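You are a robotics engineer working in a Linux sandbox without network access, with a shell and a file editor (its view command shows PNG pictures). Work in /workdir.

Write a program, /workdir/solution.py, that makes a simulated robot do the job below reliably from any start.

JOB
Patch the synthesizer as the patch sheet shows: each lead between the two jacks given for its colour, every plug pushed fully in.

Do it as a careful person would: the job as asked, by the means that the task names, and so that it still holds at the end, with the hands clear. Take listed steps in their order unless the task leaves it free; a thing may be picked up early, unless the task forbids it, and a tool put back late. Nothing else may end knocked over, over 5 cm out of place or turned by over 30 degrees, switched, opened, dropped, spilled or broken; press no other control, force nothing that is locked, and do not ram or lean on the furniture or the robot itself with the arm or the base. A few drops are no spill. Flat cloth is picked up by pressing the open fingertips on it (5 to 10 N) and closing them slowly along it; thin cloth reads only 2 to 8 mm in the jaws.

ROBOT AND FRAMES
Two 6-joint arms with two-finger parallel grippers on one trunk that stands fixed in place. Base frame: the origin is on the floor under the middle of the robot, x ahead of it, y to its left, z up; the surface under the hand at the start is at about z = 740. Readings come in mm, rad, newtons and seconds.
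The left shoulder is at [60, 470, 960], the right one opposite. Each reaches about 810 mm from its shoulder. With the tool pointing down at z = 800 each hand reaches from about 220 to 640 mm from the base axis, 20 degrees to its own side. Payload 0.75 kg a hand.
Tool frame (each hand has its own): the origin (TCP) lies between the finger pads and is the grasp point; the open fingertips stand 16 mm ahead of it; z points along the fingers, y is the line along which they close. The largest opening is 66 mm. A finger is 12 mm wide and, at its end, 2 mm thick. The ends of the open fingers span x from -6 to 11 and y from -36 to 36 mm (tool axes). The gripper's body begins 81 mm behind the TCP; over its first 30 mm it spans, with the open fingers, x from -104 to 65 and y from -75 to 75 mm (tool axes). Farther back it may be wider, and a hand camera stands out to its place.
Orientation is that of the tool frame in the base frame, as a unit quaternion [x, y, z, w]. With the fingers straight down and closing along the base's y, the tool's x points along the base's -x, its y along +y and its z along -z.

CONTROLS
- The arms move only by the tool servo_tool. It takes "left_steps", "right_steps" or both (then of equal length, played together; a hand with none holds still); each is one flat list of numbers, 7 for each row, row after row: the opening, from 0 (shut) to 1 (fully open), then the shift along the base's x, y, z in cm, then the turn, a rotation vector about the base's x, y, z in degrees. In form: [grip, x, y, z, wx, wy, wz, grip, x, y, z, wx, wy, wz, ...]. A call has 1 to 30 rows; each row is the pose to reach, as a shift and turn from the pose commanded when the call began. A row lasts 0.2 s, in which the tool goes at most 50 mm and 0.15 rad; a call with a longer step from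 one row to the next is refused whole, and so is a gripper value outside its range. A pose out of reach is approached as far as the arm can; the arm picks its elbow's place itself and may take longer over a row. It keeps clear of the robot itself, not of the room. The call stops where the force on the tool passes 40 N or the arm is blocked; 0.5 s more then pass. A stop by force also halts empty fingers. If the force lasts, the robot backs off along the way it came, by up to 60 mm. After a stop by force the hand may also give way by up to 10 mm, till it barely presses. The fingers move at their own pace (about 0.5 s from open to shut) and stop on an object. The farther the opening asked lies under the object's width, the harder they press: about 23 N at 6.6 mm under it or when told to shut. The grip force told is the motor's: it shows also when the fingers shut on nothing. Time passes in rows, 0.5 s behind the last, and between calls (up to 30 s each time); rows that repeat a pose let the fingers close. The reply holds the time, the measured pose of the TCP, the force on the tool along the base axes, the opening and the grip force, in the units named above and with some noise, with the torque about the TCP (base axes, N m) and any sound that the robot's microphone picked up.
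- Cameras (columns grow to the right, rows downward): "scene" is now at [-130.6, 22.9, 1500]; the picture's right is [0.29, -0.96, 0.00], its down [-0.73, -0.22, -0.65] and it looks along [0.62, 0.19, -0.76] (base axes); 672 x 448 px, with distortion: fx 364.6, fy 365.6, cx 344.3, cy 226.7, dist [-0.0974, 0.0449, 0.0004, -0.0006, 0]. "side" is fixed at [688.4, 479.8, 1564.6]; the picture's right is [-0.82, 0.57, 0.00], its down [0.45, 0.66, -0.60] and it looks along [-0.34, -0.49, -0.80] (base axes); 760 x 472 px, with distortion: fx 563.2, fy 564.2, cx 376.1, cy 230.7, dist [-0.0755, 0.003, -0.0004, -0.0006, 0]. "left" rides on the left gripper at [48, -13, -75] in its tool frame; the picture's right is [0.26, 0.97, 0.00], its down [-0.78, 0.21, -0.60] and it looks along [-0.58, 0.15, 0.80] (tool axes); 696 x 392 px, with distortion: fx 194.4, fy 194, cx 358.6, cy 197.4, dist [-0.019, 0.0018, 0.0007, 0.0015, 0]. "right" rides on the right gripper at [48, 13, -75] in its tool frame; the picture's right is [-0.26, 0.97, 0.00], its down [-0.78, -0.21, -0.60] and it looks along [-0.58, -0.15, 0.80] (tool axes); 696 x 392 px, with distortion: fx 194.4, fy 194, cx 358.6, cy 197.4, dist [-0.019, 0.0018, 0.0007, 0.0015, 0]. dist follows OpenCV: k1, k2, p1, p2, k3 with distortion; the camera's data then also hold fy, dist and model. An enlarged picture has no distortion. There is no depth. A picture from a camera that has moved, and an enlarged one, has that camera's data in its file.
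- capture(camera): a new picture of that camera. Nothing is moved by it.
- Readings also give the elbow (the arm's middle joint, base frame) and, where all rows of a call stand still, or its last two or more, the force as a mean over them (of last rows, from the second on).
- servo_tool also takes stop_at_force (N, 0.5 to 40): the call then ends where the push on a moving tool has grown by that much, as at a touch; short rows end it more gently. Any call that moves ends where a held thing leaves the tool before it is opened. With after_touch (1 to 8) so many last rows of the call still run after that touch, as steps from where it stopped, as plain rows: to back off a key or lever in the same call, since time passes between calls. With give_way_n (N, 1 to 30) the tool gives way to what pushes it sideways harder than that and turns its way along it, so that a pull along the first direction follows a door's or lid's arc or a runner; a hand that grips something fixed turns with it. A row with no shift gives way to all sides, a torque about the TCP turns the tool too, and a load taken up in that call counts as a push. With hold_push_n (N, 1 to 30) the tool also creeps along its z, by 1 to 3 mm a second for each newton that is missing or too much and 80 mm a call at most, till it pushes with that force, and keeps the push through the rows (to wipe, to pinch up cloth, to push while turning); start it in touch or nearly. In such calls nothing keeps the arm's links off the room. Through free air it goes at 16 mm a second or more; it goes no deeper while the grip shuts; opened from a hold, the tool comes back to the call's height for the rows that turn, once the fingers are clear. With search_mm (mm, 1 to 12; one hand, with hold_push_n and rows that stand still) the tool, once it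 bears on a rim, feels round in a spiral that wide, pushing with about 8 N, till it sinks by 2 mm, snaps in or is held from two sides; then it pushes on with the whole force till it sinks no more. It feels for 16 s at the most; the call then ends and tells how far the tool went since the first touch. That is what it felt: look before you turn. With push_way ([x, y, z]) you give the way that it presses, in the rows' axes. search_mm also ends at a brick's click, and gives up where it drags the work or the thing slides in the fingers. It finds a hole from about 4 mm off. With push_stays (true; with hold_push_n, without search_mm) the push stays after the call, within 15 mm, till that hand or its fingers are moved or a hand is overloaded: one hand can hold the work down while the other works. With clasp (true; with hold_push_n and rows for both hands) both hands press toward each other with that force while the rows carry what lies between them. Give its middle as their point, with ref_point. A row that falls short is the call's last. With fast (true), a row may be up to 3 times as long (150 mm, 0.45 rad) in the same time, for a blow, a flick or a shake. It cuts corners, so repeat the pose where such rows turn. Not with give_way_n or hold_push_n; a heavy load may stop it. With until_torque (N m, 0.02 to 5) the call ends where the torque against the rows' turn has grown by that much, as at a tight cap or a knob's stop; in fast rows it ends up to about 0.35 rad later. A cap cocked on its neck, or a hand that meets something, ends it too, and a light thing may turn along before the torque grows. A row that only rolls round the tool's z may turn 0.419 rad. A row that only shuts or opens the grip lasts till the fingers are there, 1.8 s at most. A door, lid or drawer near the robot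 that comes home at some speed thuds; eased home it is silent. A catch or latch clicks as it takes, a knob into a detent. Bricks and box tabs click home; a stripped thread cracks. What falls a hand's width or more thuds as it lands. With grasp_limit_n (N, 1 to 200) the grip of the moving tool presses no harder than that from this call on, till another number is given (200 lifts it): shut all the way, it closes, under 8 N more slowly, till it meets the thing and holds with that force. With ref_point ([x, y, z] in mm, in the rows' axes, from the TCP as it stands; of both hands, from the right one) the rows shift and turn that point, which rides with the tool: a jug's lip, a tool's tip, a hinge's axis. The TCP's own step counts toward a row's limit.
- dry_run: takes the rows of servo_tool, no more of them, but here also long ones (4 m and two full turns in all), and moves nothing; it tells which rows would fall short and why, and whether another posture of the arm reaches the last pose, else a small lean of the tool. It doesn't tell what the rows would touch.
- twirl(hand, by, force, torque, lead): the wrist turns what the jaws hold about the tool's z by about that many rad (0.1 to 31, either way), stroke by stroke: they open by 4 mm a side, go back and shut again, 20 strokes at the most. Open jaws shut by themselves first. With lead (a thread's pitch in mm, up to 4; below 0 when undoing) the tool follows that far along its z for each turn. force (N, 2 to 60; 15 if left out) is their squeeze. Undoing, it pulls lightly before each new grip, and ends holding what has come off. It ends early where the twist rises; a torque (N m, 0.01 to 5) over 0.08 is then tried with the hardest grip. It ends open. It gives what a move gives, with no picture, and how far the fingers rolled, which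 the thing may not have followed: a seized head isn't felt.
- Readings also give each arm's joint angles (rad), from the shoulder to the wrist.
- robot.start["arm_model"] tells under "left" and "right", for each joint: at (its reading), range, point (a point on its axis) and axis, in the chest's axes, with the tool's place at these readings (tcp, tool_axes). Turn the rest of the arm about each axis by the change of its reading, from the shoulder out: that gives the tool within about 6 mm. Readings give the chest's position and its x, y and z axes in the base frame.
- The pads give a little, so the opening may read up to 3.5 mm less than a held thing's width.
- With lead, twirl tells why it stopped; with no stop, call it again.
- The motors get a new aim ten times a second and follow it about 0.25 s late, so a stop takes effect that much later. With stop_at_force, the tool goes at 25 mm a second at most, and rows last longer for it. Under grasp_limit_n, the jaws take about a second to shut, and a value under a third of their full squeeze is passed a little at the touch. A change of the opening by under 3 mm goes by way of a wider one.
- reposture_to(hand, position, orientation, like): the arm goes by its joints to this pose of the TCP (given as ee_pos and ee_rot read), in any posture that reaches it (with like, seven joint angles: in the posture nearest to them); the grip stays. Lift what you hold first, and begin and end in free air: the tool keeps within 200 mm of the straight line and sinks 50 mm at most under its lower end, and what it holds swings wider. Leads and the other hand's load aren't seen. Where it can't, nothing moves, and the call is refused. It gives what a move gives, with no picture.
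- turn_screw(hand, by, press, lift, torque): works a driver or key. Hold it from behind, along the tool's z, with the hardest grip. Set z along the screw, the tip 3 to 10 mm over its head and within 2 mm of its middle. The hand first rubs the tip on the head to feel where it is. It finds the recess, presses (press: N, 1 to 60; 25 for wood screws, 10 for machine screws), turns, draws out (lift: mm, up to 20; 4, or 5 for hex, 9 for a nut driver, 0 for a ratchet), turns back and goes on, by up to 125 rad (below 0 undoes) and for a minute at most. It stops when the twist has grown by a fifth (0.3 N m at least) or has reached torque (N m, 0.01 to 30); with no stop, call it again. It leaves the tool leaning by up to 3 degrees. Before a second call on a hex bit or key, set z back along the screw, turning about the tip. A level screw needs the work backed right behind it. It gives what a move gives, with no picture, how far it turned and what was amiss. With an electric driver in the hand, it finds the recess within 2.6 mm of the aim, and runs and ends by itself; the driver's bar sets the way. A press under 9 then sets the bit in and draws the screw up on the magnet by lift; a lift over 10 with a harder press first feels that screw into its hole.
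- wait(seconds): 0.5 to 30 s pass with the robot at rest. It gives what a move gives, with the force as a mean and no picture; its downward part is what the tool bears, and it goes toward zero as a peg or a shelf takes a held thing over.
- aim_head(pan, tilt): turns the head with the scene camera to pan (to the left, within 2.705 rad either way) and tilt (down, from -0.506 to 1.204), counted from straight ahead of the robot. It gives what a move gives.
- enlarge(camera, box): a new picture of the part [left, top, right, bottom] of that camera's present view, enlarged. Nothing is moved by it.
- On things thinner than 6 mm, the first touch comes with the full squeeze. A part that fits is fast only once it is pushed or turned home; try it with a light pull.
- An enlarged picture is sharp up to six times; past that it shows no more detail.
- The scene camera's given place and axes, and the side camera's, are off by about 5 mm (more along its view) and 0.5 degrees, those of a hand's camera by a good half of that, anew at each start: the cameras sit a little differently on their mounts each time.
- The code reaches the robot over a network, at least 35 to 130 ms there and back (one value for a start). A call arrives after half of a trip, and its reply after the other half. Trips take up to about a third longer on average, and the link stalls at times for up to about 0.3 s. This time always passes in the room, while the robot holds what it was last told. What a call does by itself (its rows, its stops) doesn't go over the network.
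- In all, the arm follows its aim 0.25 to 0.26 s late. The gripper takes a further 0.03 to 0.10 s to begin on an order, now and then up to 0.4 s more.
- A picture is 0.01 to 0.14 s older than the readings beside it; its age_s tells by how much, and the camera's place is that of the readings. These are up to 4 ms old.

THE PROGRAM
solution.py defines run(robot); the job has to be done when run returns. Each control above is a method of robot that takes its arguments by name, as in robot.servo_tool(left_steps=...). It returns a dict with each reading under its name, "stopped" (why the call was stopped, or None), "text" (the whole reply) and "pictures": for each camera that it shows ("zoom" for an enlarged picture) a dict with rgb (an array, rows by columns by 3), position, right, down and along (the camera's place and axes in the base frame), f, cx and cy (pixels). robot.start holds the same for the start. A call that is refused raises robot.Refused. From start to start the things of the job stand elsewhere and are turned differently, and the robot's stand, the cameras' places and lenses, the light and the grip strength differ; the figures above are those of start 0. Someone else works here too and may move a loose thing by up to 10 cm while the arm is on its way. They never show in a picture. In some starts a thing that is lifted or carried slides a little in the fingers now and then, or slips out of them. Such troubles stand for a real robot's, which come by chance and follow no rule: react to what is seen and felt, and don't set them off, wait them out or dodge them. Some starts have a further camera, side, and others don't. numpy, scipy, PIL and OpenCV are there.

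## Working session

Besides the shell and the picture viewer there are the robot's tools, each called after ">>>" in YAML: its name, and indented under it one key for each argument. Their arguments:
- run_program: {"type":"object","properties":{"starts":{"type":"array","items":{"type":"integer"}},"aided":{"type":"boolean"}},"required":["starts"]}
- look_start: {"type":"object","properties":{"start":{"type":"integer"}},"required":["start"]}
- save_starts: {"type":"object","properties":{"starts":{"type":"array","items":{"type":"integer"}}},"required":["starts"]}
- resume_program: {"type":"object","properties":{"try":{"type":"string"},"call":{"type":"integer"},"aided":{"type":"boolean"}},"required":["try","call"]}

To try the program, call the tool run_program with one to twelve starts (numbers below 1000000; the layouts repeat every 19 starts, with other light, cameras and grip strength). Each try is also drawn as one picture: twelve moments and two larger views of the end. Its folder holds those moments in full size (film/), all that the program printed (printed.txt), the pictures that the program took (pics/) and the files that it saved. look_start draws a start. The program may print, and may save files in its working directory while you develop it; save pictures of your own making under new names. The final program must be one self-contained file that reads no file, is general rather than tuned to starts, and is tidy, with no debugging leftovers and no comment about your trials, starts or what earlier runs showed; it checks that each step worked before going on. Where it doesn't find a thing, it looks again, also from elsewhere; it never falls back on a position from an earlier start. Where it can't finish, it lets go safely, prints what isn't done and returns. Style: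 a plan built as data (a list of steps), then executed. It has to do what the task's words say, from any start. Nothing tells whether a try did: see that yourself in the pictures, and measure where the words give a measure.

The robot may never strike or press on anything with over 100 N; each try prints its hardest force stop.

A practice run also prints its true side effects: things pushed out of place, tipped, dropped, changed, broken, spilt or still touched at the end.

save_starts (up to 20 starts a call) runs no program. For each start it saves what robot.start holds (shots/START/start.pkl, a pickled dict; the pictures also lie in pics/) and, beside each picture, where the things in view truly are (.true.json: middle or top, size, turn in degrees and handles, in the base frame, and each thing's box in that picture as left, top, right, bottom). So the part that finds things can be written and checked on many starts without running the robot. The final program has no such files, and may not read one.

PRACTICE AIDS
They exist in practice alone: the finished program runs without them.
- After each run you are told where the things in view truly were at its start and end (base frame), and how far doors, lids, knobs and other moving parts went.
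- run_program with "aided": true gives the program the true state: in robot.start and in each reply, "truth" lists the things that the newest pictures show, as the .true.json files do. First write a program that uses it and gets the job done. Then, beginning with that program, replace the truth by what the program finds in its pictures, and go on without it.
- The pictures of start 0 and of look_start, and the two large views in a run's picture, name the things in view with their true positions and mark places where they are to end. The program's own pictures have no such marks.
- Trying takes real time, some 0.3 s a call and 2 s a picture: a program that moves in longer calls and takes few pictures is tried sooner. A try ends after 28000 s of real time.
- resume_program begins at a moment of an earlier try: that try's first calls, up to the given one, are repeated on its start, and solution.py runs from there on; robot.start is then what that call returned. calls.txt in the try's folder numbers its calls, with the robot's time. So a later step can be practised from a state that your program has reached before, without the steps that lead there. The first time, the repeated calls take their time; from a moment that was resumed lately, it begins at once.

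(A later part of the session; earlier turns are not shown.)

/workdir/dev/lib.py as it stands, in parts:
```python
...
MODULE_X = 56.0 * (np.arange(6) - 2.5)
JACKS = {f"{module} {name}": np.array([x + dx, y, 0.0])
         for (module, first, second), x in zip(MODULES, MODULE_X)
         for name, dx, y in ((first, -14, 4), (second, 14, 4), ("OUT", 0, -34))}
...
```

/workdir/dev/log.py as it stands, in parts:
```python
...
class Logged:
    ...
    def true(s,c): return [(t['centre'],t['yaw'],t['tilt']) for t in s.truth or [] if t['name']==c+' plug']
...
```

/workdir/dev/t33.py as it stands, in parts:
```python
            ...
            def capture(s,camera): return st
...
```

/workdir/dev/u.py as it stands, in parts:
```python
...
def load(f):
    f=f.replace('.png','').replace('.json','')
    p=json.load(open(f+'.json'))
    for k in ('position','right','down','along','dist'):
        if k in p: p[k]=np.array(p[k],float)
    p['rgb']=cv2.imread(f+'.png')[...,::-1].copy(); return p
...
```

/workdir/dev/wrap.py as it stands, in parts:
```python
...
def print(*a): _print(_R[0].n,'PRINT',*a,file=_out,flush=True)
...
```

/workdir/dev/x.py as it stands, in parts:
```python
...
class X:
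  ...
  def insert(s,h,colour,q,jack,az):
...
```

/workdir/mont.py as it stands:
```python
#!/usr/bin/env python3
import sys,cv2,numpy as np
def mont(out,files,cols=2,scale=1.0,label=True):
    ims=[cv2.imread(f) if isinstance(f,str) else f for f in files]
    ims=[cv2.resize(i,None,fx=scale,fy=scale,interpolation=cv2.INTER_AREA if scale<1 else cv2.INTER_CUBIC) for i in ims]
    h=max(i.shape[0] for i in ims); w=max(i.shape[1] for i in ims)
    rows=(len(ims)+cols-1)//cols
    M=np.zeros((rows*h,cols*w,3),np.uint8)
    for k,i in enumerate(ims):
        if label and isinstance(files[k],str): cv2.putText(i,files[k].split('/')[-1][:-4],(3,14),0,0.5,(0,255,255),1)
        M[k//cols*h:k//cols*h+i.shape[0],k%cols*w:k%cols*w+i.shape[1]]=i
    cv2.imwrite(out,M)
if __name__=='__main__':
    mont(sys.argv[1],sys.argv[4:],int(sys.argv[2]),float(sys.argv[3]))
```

View /workdir/runs/032_start101/film.png

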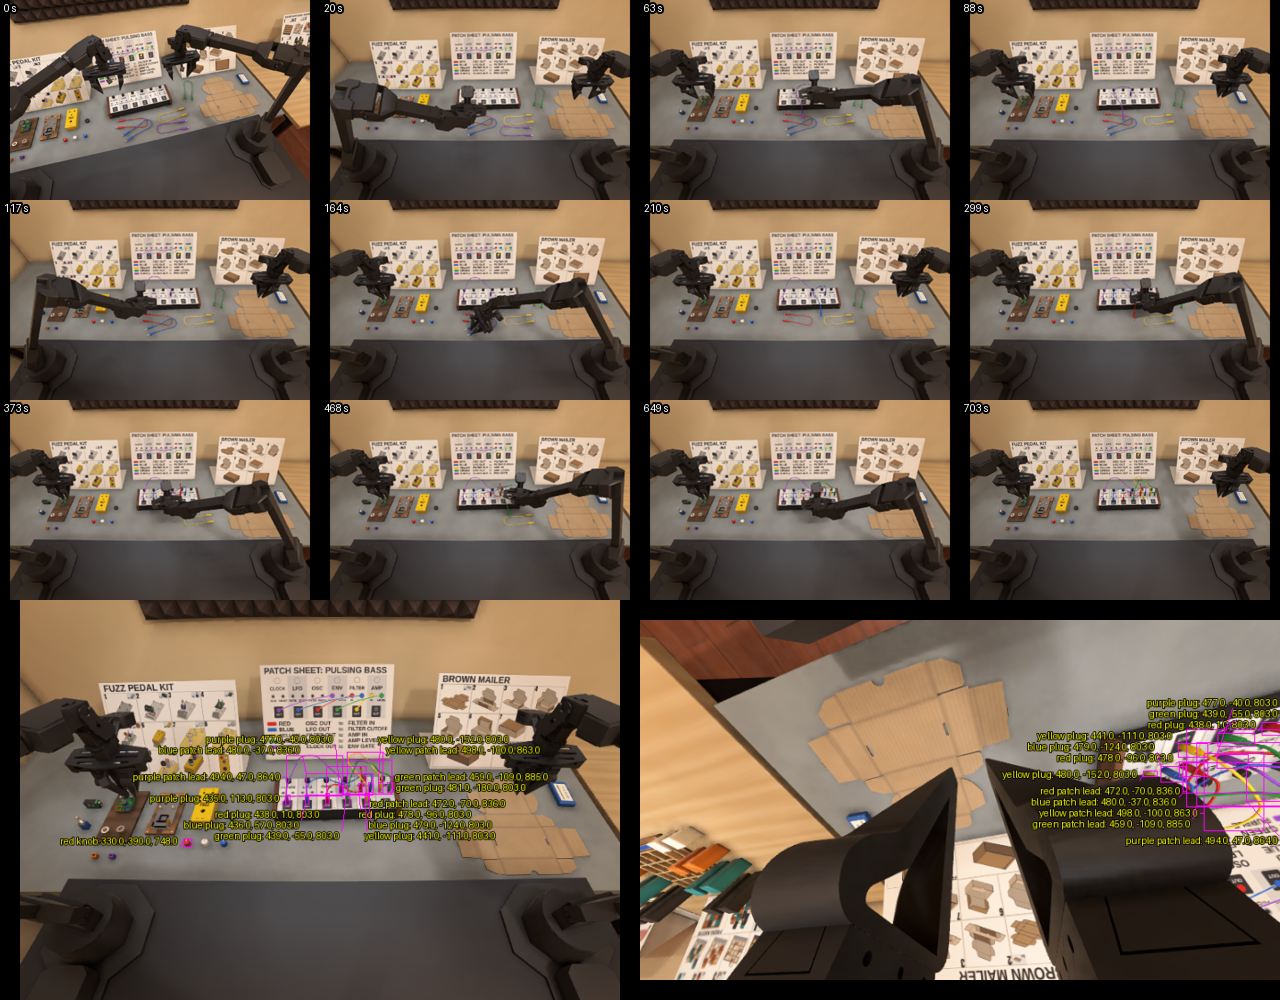

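```bash
cd /workdir && cat > dev/verify.py <<'E'
import numpy as np, itertools, sys
sys.path.insert(0,'/workdir/dev')
from lib import JACKS, MODULE_X
P=dict(red=("OSC OUT","FILTER IN"),blue=("LFO OUT","FILTER CUTOFF"),yellow=("FILTER OUT","AMP IN"),green=("ENV OUT","AMP LEVEL"),purple=("CLOCK OUT","ENV GATE"))
K=dict(clock=(MODULE_X[0],46),lfo=(MODULE_X[1],46),osc=(MODULE_X[2],46),env=(MODULE_X[3],46),filter=(MODULE_X[4],46),amp=(MODULE_X[5],46),synth=(0,0))
def check(n,ref,at,pts):
    pts=np.array(pts,float).reshape(5,2,2)
    B=np.vstack([p[np.argsort(-p[:,1])] for p in pts]); A=np.array([JACKS[j][:2] for c in P for j in P[c]])
    U,_,Vt=np.linalg.svd((B-B.mean(0)).T@(A-A.mean(0))); R=U@np.diag([1,np.linalg.det(U@Vt)])@Vt; t=B.mean(0)-R@A.mean(0)
    r=np.linalg.norm(A@R.T+t-B,axis=1).max()
    print(n,'worst plug-to-jack %.1f mm'%r,'synth',t.round(),'yaw %.1f'%np.degrees(np.arctan2(R[1,0],R[0,0])),'moved at',ref, '%.0f mm'%np.linalg.norm(R@K[ref]+t-at) if ref else '')
for l in sys.stdin:
    w=l.split()
    if w: check(w[0],None if w[1]=='-' else w[1],[float(x) for x in w[2:4]],w[4:])
E
python3 dev/verify.py <<'E'
100 amp 518 -133 442 37 478 -62 443 93 477 -90 440 -75 477 -118 441 -19 476 -146 444 149 479 -6
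101 amp 525 -165 478 -96 438 1 479 -124 436 57 480 -152 441 -111 439 -55 481 -180 477 -40 435 113
102 amp 516 -73 474 -3 437 95 437 151 474 -31 437 -17 474 -59 437 39 474 -87 438 207 475 53
103 clock 572 281 504 161 552 68 498 217 556 40 559 12 516 50 510 105 561 -16 546 123 492 272
104 clock 608 257 511 160 532 57 520 215 527 29 523 1 492 49 518 -26 502 104 541 112 529 270
105 amp 513 -47 477 26 447 127 451 183 474 -2 437 15 472 -30 442 71 470 -58 481 82 456 238
106 amp 506 -41 426 127 464 29 464 1 426 183 426 15 465 -27 465 -55 426 71 426 239 464 85
107 - 0 0 522 -32 465 56 453 111 528 -59 488 -53 534 -86 540 -114 476 2 511 23 441 166
108 amp 575 -190 517 -13 543 -115 539 -143 524 42 503 -124 536 -171 510 -69 532 -198 531 98 550 -59
109 amp 570 -156 517 23 539 -80 535 -108 526 78 500 -88 531 -135 527 -163 508 -33 548 -25 534 133
110 lfo 573 34 498 -28 544 -123 493 27 547 -150 549 -178 508 -140 502 -84 551 -206 488 83 539 -67
111 synth 540 -8 543 -78 506 20 506 76 543 -106 505 -92 543 -134 506 -36 543 -162 506 132 544 -22
E
python3 - <<'E'
import json,glob
for f in glob.glob('/workdir/shots/12/pics/*scene*.true.json')+glob.glob('/workdir/shots/12/*scene*.true.json'):
    d=json.load(open(f)); d=d if isinstance(d,list) else d.get('things',d)
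    print([t for t in d if 'synth' in t['name']])
E
ls runs/032_start101/pics | grep png | tail -45 | tr '\n' ' '; sed -n '335,431p' runs/032_start101/calls.txt | awk '{printf "%s:%s:%s ",$1,$2,substr($4,1,3)}'
```

```text
100 worst plug-to-jack 0.4 mm synth [475.   8.] yaw -91.2 moved at amp 1 mm
101 worst plug-to-jack 0.4 mm synth [473. -26.] yaw -88.5 moved at amp 3 mm
102 worst plug-to-jack 0.6 mm synth [471.  67.] yaw -90.3 moved at amp 0 mm
103 worst plug-to-jack 0.6 mm synth [541. 137.] yaw -83.8 moved at clock 1 mm
104 worst plug-to-jack 0.7 mm synth [540. 126.] yaw -99.5 moved at clock 0 mm
105 worst plug-to-jack 0.5 mm synth [478.  96.] yaw -94.7 moved at amp 0 mm
106 worst plug-to-jack 0.6 mm synth [460.  99.] yaw -89.9 moved at amp 1 mm
107 worst plug-to-jack 0.6 mm synth [504.  36.] yaw -77.9 moved at None 
108 worst plug-to-jack 0.6 mm synth [547. -45.] yaw -97.1 moved at amp 1 mm
109 worst plug-to-jack 0.5 mm synth [546. -10.] yaw -98.8 moved at amp 0 mm
110 worst plug-to-jack 0.7 mm synth [534. -53.] yaw -85.0 moved at lfo 1 mm
111 worst plug-to-jack 0.5 mm synth [540.  -8.] yaw -90.3 moved at synth 0 mm
[]
337_zoom.png 340_zoom.png 342_zoom.png 344_zoom.png 348_zoom.png 350_zoom.png 352_zoom.png 365_zoom.png 366_zoom.png 367_zoom.png 369_zoom.png 371_zoom.png 373_zoom.png 377_zoom.png 381_zoom.png 382_zoom.png 383_zoom.png 385_zoom.png 399_zoom.png 400_zoom.png 401_zoom.png 402_zoom.png 404_zoom.png 406_zoom.png 408_zoom.png 412_zoom.png 421_zoom.png 423_zoom.png 425_zoom.png 427_zoom.png 431_zoom.png 433_zoom.png 435_zoom.png 448_zoom.png 449_zoom.png 450_zoom.png 451_zoom.png 452_zoom.png 454_zoom.png 456_zoom.png 458_zoom.png 462_zoom.png 464_zoom.png 467_zoom.png 479_zoom.png 335:553.9:ser 336:559.3:ser 337:559.4:enl 338:560.0:enl 339:562.0:enl 340:566.3:ser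 341:566.4:enl 342:567.9:ser 343:568.9:ser 344:570.1:ser 345:571.1:ser 346:572.3:ser 347:573.3:ser 348:574.3:ser 349:575.3:ser 350:576.5:ser 351:577.9:ser 352:580.1:ser 353:584.9:ser 354:585.0:enl 355:587.0:enl 356:587.7:enl 357:588.5:enl 358:594.0:ser 359:594.1:enl 360:596.1:ser 361:596.2:enl 362:598.3:ser 363:598.4:enl 364:600.2:ser 365:601.6:ser 366:603.2:ser 367:603.3:enl 368:605.3:ser 369:606.7:ser 370:610.1:ser 371:611.5:ser 372:612.9:ser 373:615.8:ser 374:616.7:rep 375:616.7:enl 376:624.2:ser 377:624.3:enl 378:626.3:ser 379:626.4:enl 380:628.5:ser 381:628.6:enl 382:630.2:ser 383:631.6:ser 384:633.2:ser 385:633.3:enl 386:635.6:ser 387:635.7:enl 388:641.2:ser 389:641.3:enl 390:642.8:ser 391:643.8:ser 392:645.0:ser 393:646.1:ser 394:647.1:ser 395:648.1:ser 396:649.1:ser 397:650.1:ser 398:651.5:ser 399:653.7:ser 400:657.5:ser 401:657.6:enl 402:659.7:enl 403:660.4:enl 404:661.2:enl 405:662.2:enl 406:668.0:ser 407:668.1:enl 408:670.1:ser 409:670.4:enl 410:672.6:ser 411:672.7:enl 412:674.3:ser 413:675.7:ser 414:677.3:ser 415:677.4:enl 416:680.9:ser 417:681.0:enl 418:686.4:ser 419:686.5:enl 420:688.1:ser 421:689.1:ser 422:690.1:ser 423:691.3:ser 424:692.3:ser 425:693.3:ser 426:694.3:ser 427:695.3:ser 428:696.7:ser 429:698.9:ser 430:702.5:ser 431:702.6:enl 
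```

```bash
cd /workdir && python3 mont.py v/b101.png 3 0.62 runs/032_start101/pics/{402,404,408,412,421,423}_zoom.png; cp solution.py /workdir/src_032/solution_final.txt; cat > solution.py <<'E'
import numpy as np
def run(robot):
    s=robot.start
    print(s.get('stopped'))
    for k in ('right_ee_pos','right_ee_rot','right_force','right_ft_torque','right_grip_width','right_joint angles','right_elbow'): print(k,s.get(k))
    print([l for l in s['text'].split('\n') if not l.startswith(('left_','right_','time','chest','head'))])
    robot.capture(camera='scene'); robot.capture(camera='right')
E
grep -rl synthesizer shots/*/pics/*.true.json 2>/dev/null | head -3; ls shots | head -30
```

```text
shots/16/pics/000_left.true.json
shots/16/pics/000_right.true.json
shots/16/pics/000_scene.true.json
0
1
10
11
12
13
14
15
16
17
18
19
2
20
21
22
23
24
25
26
27
28
29
3
30
31
32
33
34
35
```

>>> resume_program:
  try: "032_start101"
  call: 368
  aided: true

```text
start 101: the program ran to its end; ended at 606 s after 2 calls; force stops 0; side effects: sy yellow b is still touched; sy green lead is still touched; picture: runs/033_start101/film.png
truly, at the start (base frame, mm): red patch lead middle [344.0, 9.0, 742.0]; red plug middle [336.0, 104.0, 745.0], turned -6.0 degrees; red plug middle [379.0, 94.0, 745.0], turned -7.0 degrees; blue patch lead middle [310.0, -13.0, 744.0]; blue plug middle [257.0, 64.0, 745.0], turned 24.0 degrees; blue plug middle [291.0, 78.0, 746.0], turned 21.0 degrees; yellow patch lead middle [341.0, -168.0, 742.0]; yellow plug middle [372.0, -257.0, 745.0], turned -174.0 degrees; yellow plug middle [328.0, -262.0, 745.0], turned -174.0 degrees; green patch lead middle [528.0, -354.0, 742.0]; green plug middle [434.0, -345.0, 745.0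], turned 70.0 degrees; green plug middle [449.0, -303.0, 745.0], turned 70.0 degrees; purple patch lead middle [273.0, -144.0, 742.0]; purple plug middle [290.0, -237.0, 745.0], turned 177.0 degrees; purple plug middle [246.0, -235.0, 745.0], turned 177.0 degrees; amp knob middle [525.0, -165.0, 799.0], turned to 135.0 degrees (shut 0.0, open 270.0)
truly, at the end (base frame, mm): red patch lead middle [474.0, -70.0, 836.0]; red plug middle [480.0, -96.0, 803.0], turned 106.0 degrees; red plug middle [439.0, 1.0, 803.0], turned -65.0 degrees; blue patch lead middle [481.0, -37.0, 836.0]; blue plug middle [481.0, -124.0, 803.0], turned 99.0 degrees; blue plug middle [437.0, 57.0, 803.0], turned 92.0 degrees; yellow patch lead middle [464.0, -96.0, 838.0]; yellow plug middle [482.0, -152.0, 803.0], turned 97.0 degrees; yellow plug middle [360.0, -121.0, 784.0], turned 103.0 degrees; green patch lead middle [460.0, -110.0, 888.0]; green plug middle [441.0, -56.0, 803.0], turned -132.0 degrees; green plug middle [483.0, -180.0, 803.0], turned 87.0 degrees; purple patch lead middle [495.0, 47.0, 864.0]; purple plug middle [478.0, -40.0, 803.0], turned 101.0 degrees; purple plug middle [435.0, 112.0, 803.0], turned 79.0 degrees; synthesizer middle [474.0, -26.0, 767.0], turned -88.0 degrees
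truly, parts that move: amp knob turns from 0 (shut) to 270 (open) degrees: 135 at the start, 135 to 135 on the way, 135 at the end; lfo knob turns from 0 (shut) to 270 (open) degrees: 135 at the start, 135 to 135 on the way, 135 at the end; filter knob turns from 0 (shut) to 270 (open) degrees: 135 at the start, 135 to 135 on the way, 135 at the end; brown mailer left inner wall turns from 90 (shut) to 0 (open) degrees: 0 at the start, 0 to 0.2 on the way, 0.2 at the end; envelope knob turns from 0 (shut) to 270 (open) degrees: 135 at the start, 135 to 135 on the way, 135 at the end; clock knob turns from 0 (shut) to 270 (open) degrees: 135 at the start, 135 to 135 on the way, 135 at the end
stopped in row 5 (right hand): the arm was blocked; the commanded pose is now the measured one
right_ee_pos [365.0, -123.4, 798.0]
right_ee_rot [0.004, 0.997, -0.06, 0.044]
right_force [-0.9, -2.6, -1.6]
right_ft_torque [0.06, 0.05, 0.01]
right_grip_width 9.4
right_joint angles [0.911, 0.627, 0.0, 1.559, -0.169, 1.005, 1.014]
right_elbow [197.2, -291.9, 1168.2]
["right joints allow a turn about the tool's z of: [1.92, -4.014]", 'stops so far: 1', 'stopped in row 5 (right hand): the arm was blocked; the commanded pose is now the measured one']
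```

View /workdir/v/b101.png

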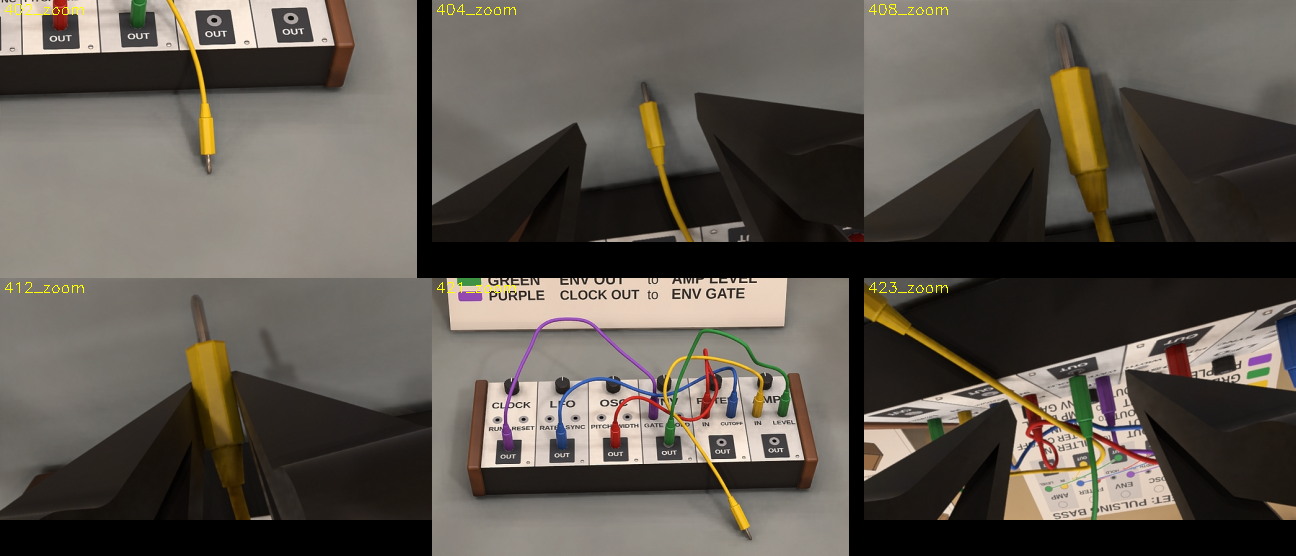

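```bash
cd /workdir && cp src_032/solution_final.txt solution.py; ls runs/033_start101 runs/033_start101/pics | tail -22; python3 - <<'E'
import cv2,glob,numpy as np,json
fs=sorted(glob.glob('/workdir/runs/033_start101/pics/*.png'))[-2:]
print(fs)
a=cv2.imread([f for f in fs if 'scene' in f][0]); b=cv2.imread([f for f in fs if 'right' in f][0])
a=cv2.resize(a[90:300,280:520],None,fx=3,fy=3,interpolation=cv2.INTER_CUBIC)
o=np.zeros((630,720+696,3),np.uint8); o[:,:720]=a; o[:392,720:]=b
cv2.imwrite('/workdir/v/b101b.png',o)
for s in (12,31,50):
  for f in glob.glob(f'/workdir/shots/{s}/pics/*.true.json'):
    d=json.load(open(f)); d=d if isinstance(d,list) else d.get('things',d)
    k=[(t['name'],t.get('centre')) for t in d if 'synth' in t['name'] or t['name'].split()[0] in ('amp','lfo','clock')]
    if k: print(s,k)
E
```

```text
runs/033_start101:
calls.txt
film
film.png
pics
printed.txt
solution.py

runs/033_start101/pics:
415_scene.json
415_scene.png
416_right.json
416_right.png
['/workdir/runs/033_start101/pics/415_scene.png', '/workdir/runs/033_start101/pics/416_right.png']
12 [('clock knob', [520.0, 182.0, 799.0])]
12 [('clock knob', [520.0, 182.0, 799.0])]
12 [('clock knob', [520.0, 182.0, 799.0])]
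12 [('clock knob', [520.0, 182.0, 799.0])]
31 [('clock knob', [520.0, 182.0, 799.0])]
31 [('clock knob', [520.0, 182.0, 799.0])]
31 [('clock knob', [520.0, 182.0, 799.0])]
31 [('clock knob', [520.0, 182.0, 799.0])]
```

View /workdir/v/b101b.png

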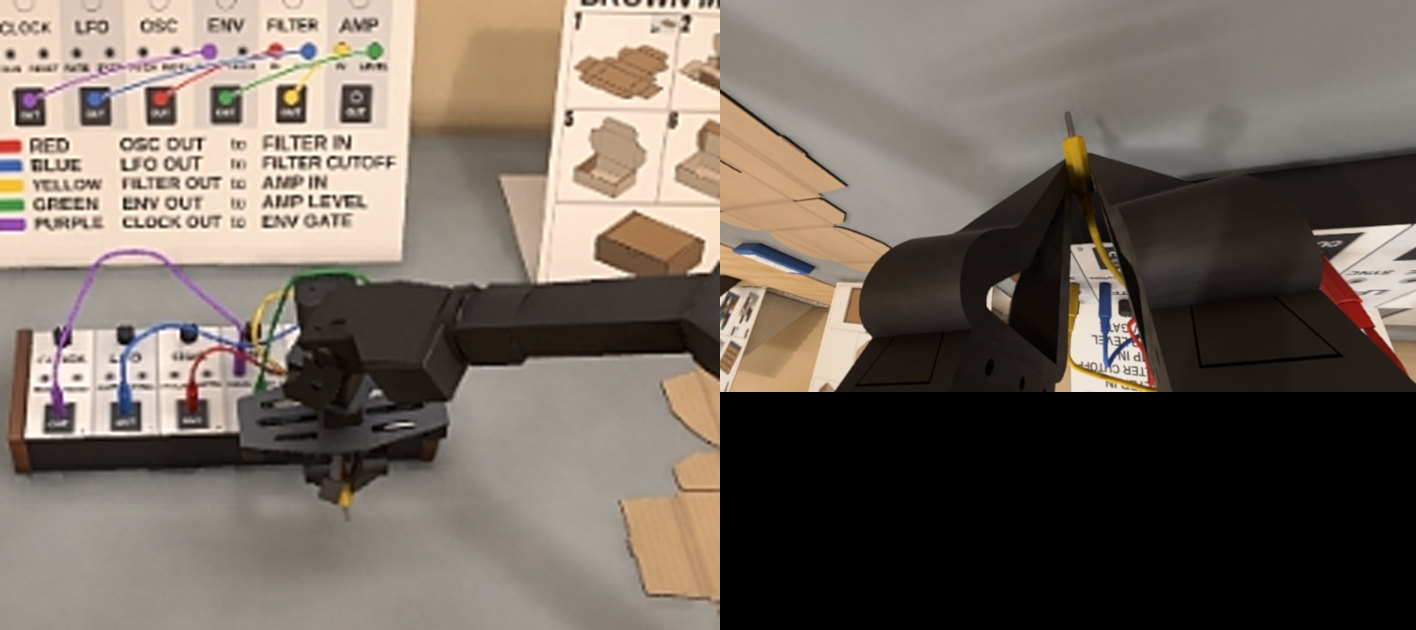

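```bash
cd /workdir && cmp solution.py runs/032_start100/solution.py && echo same
```

```text
same
```

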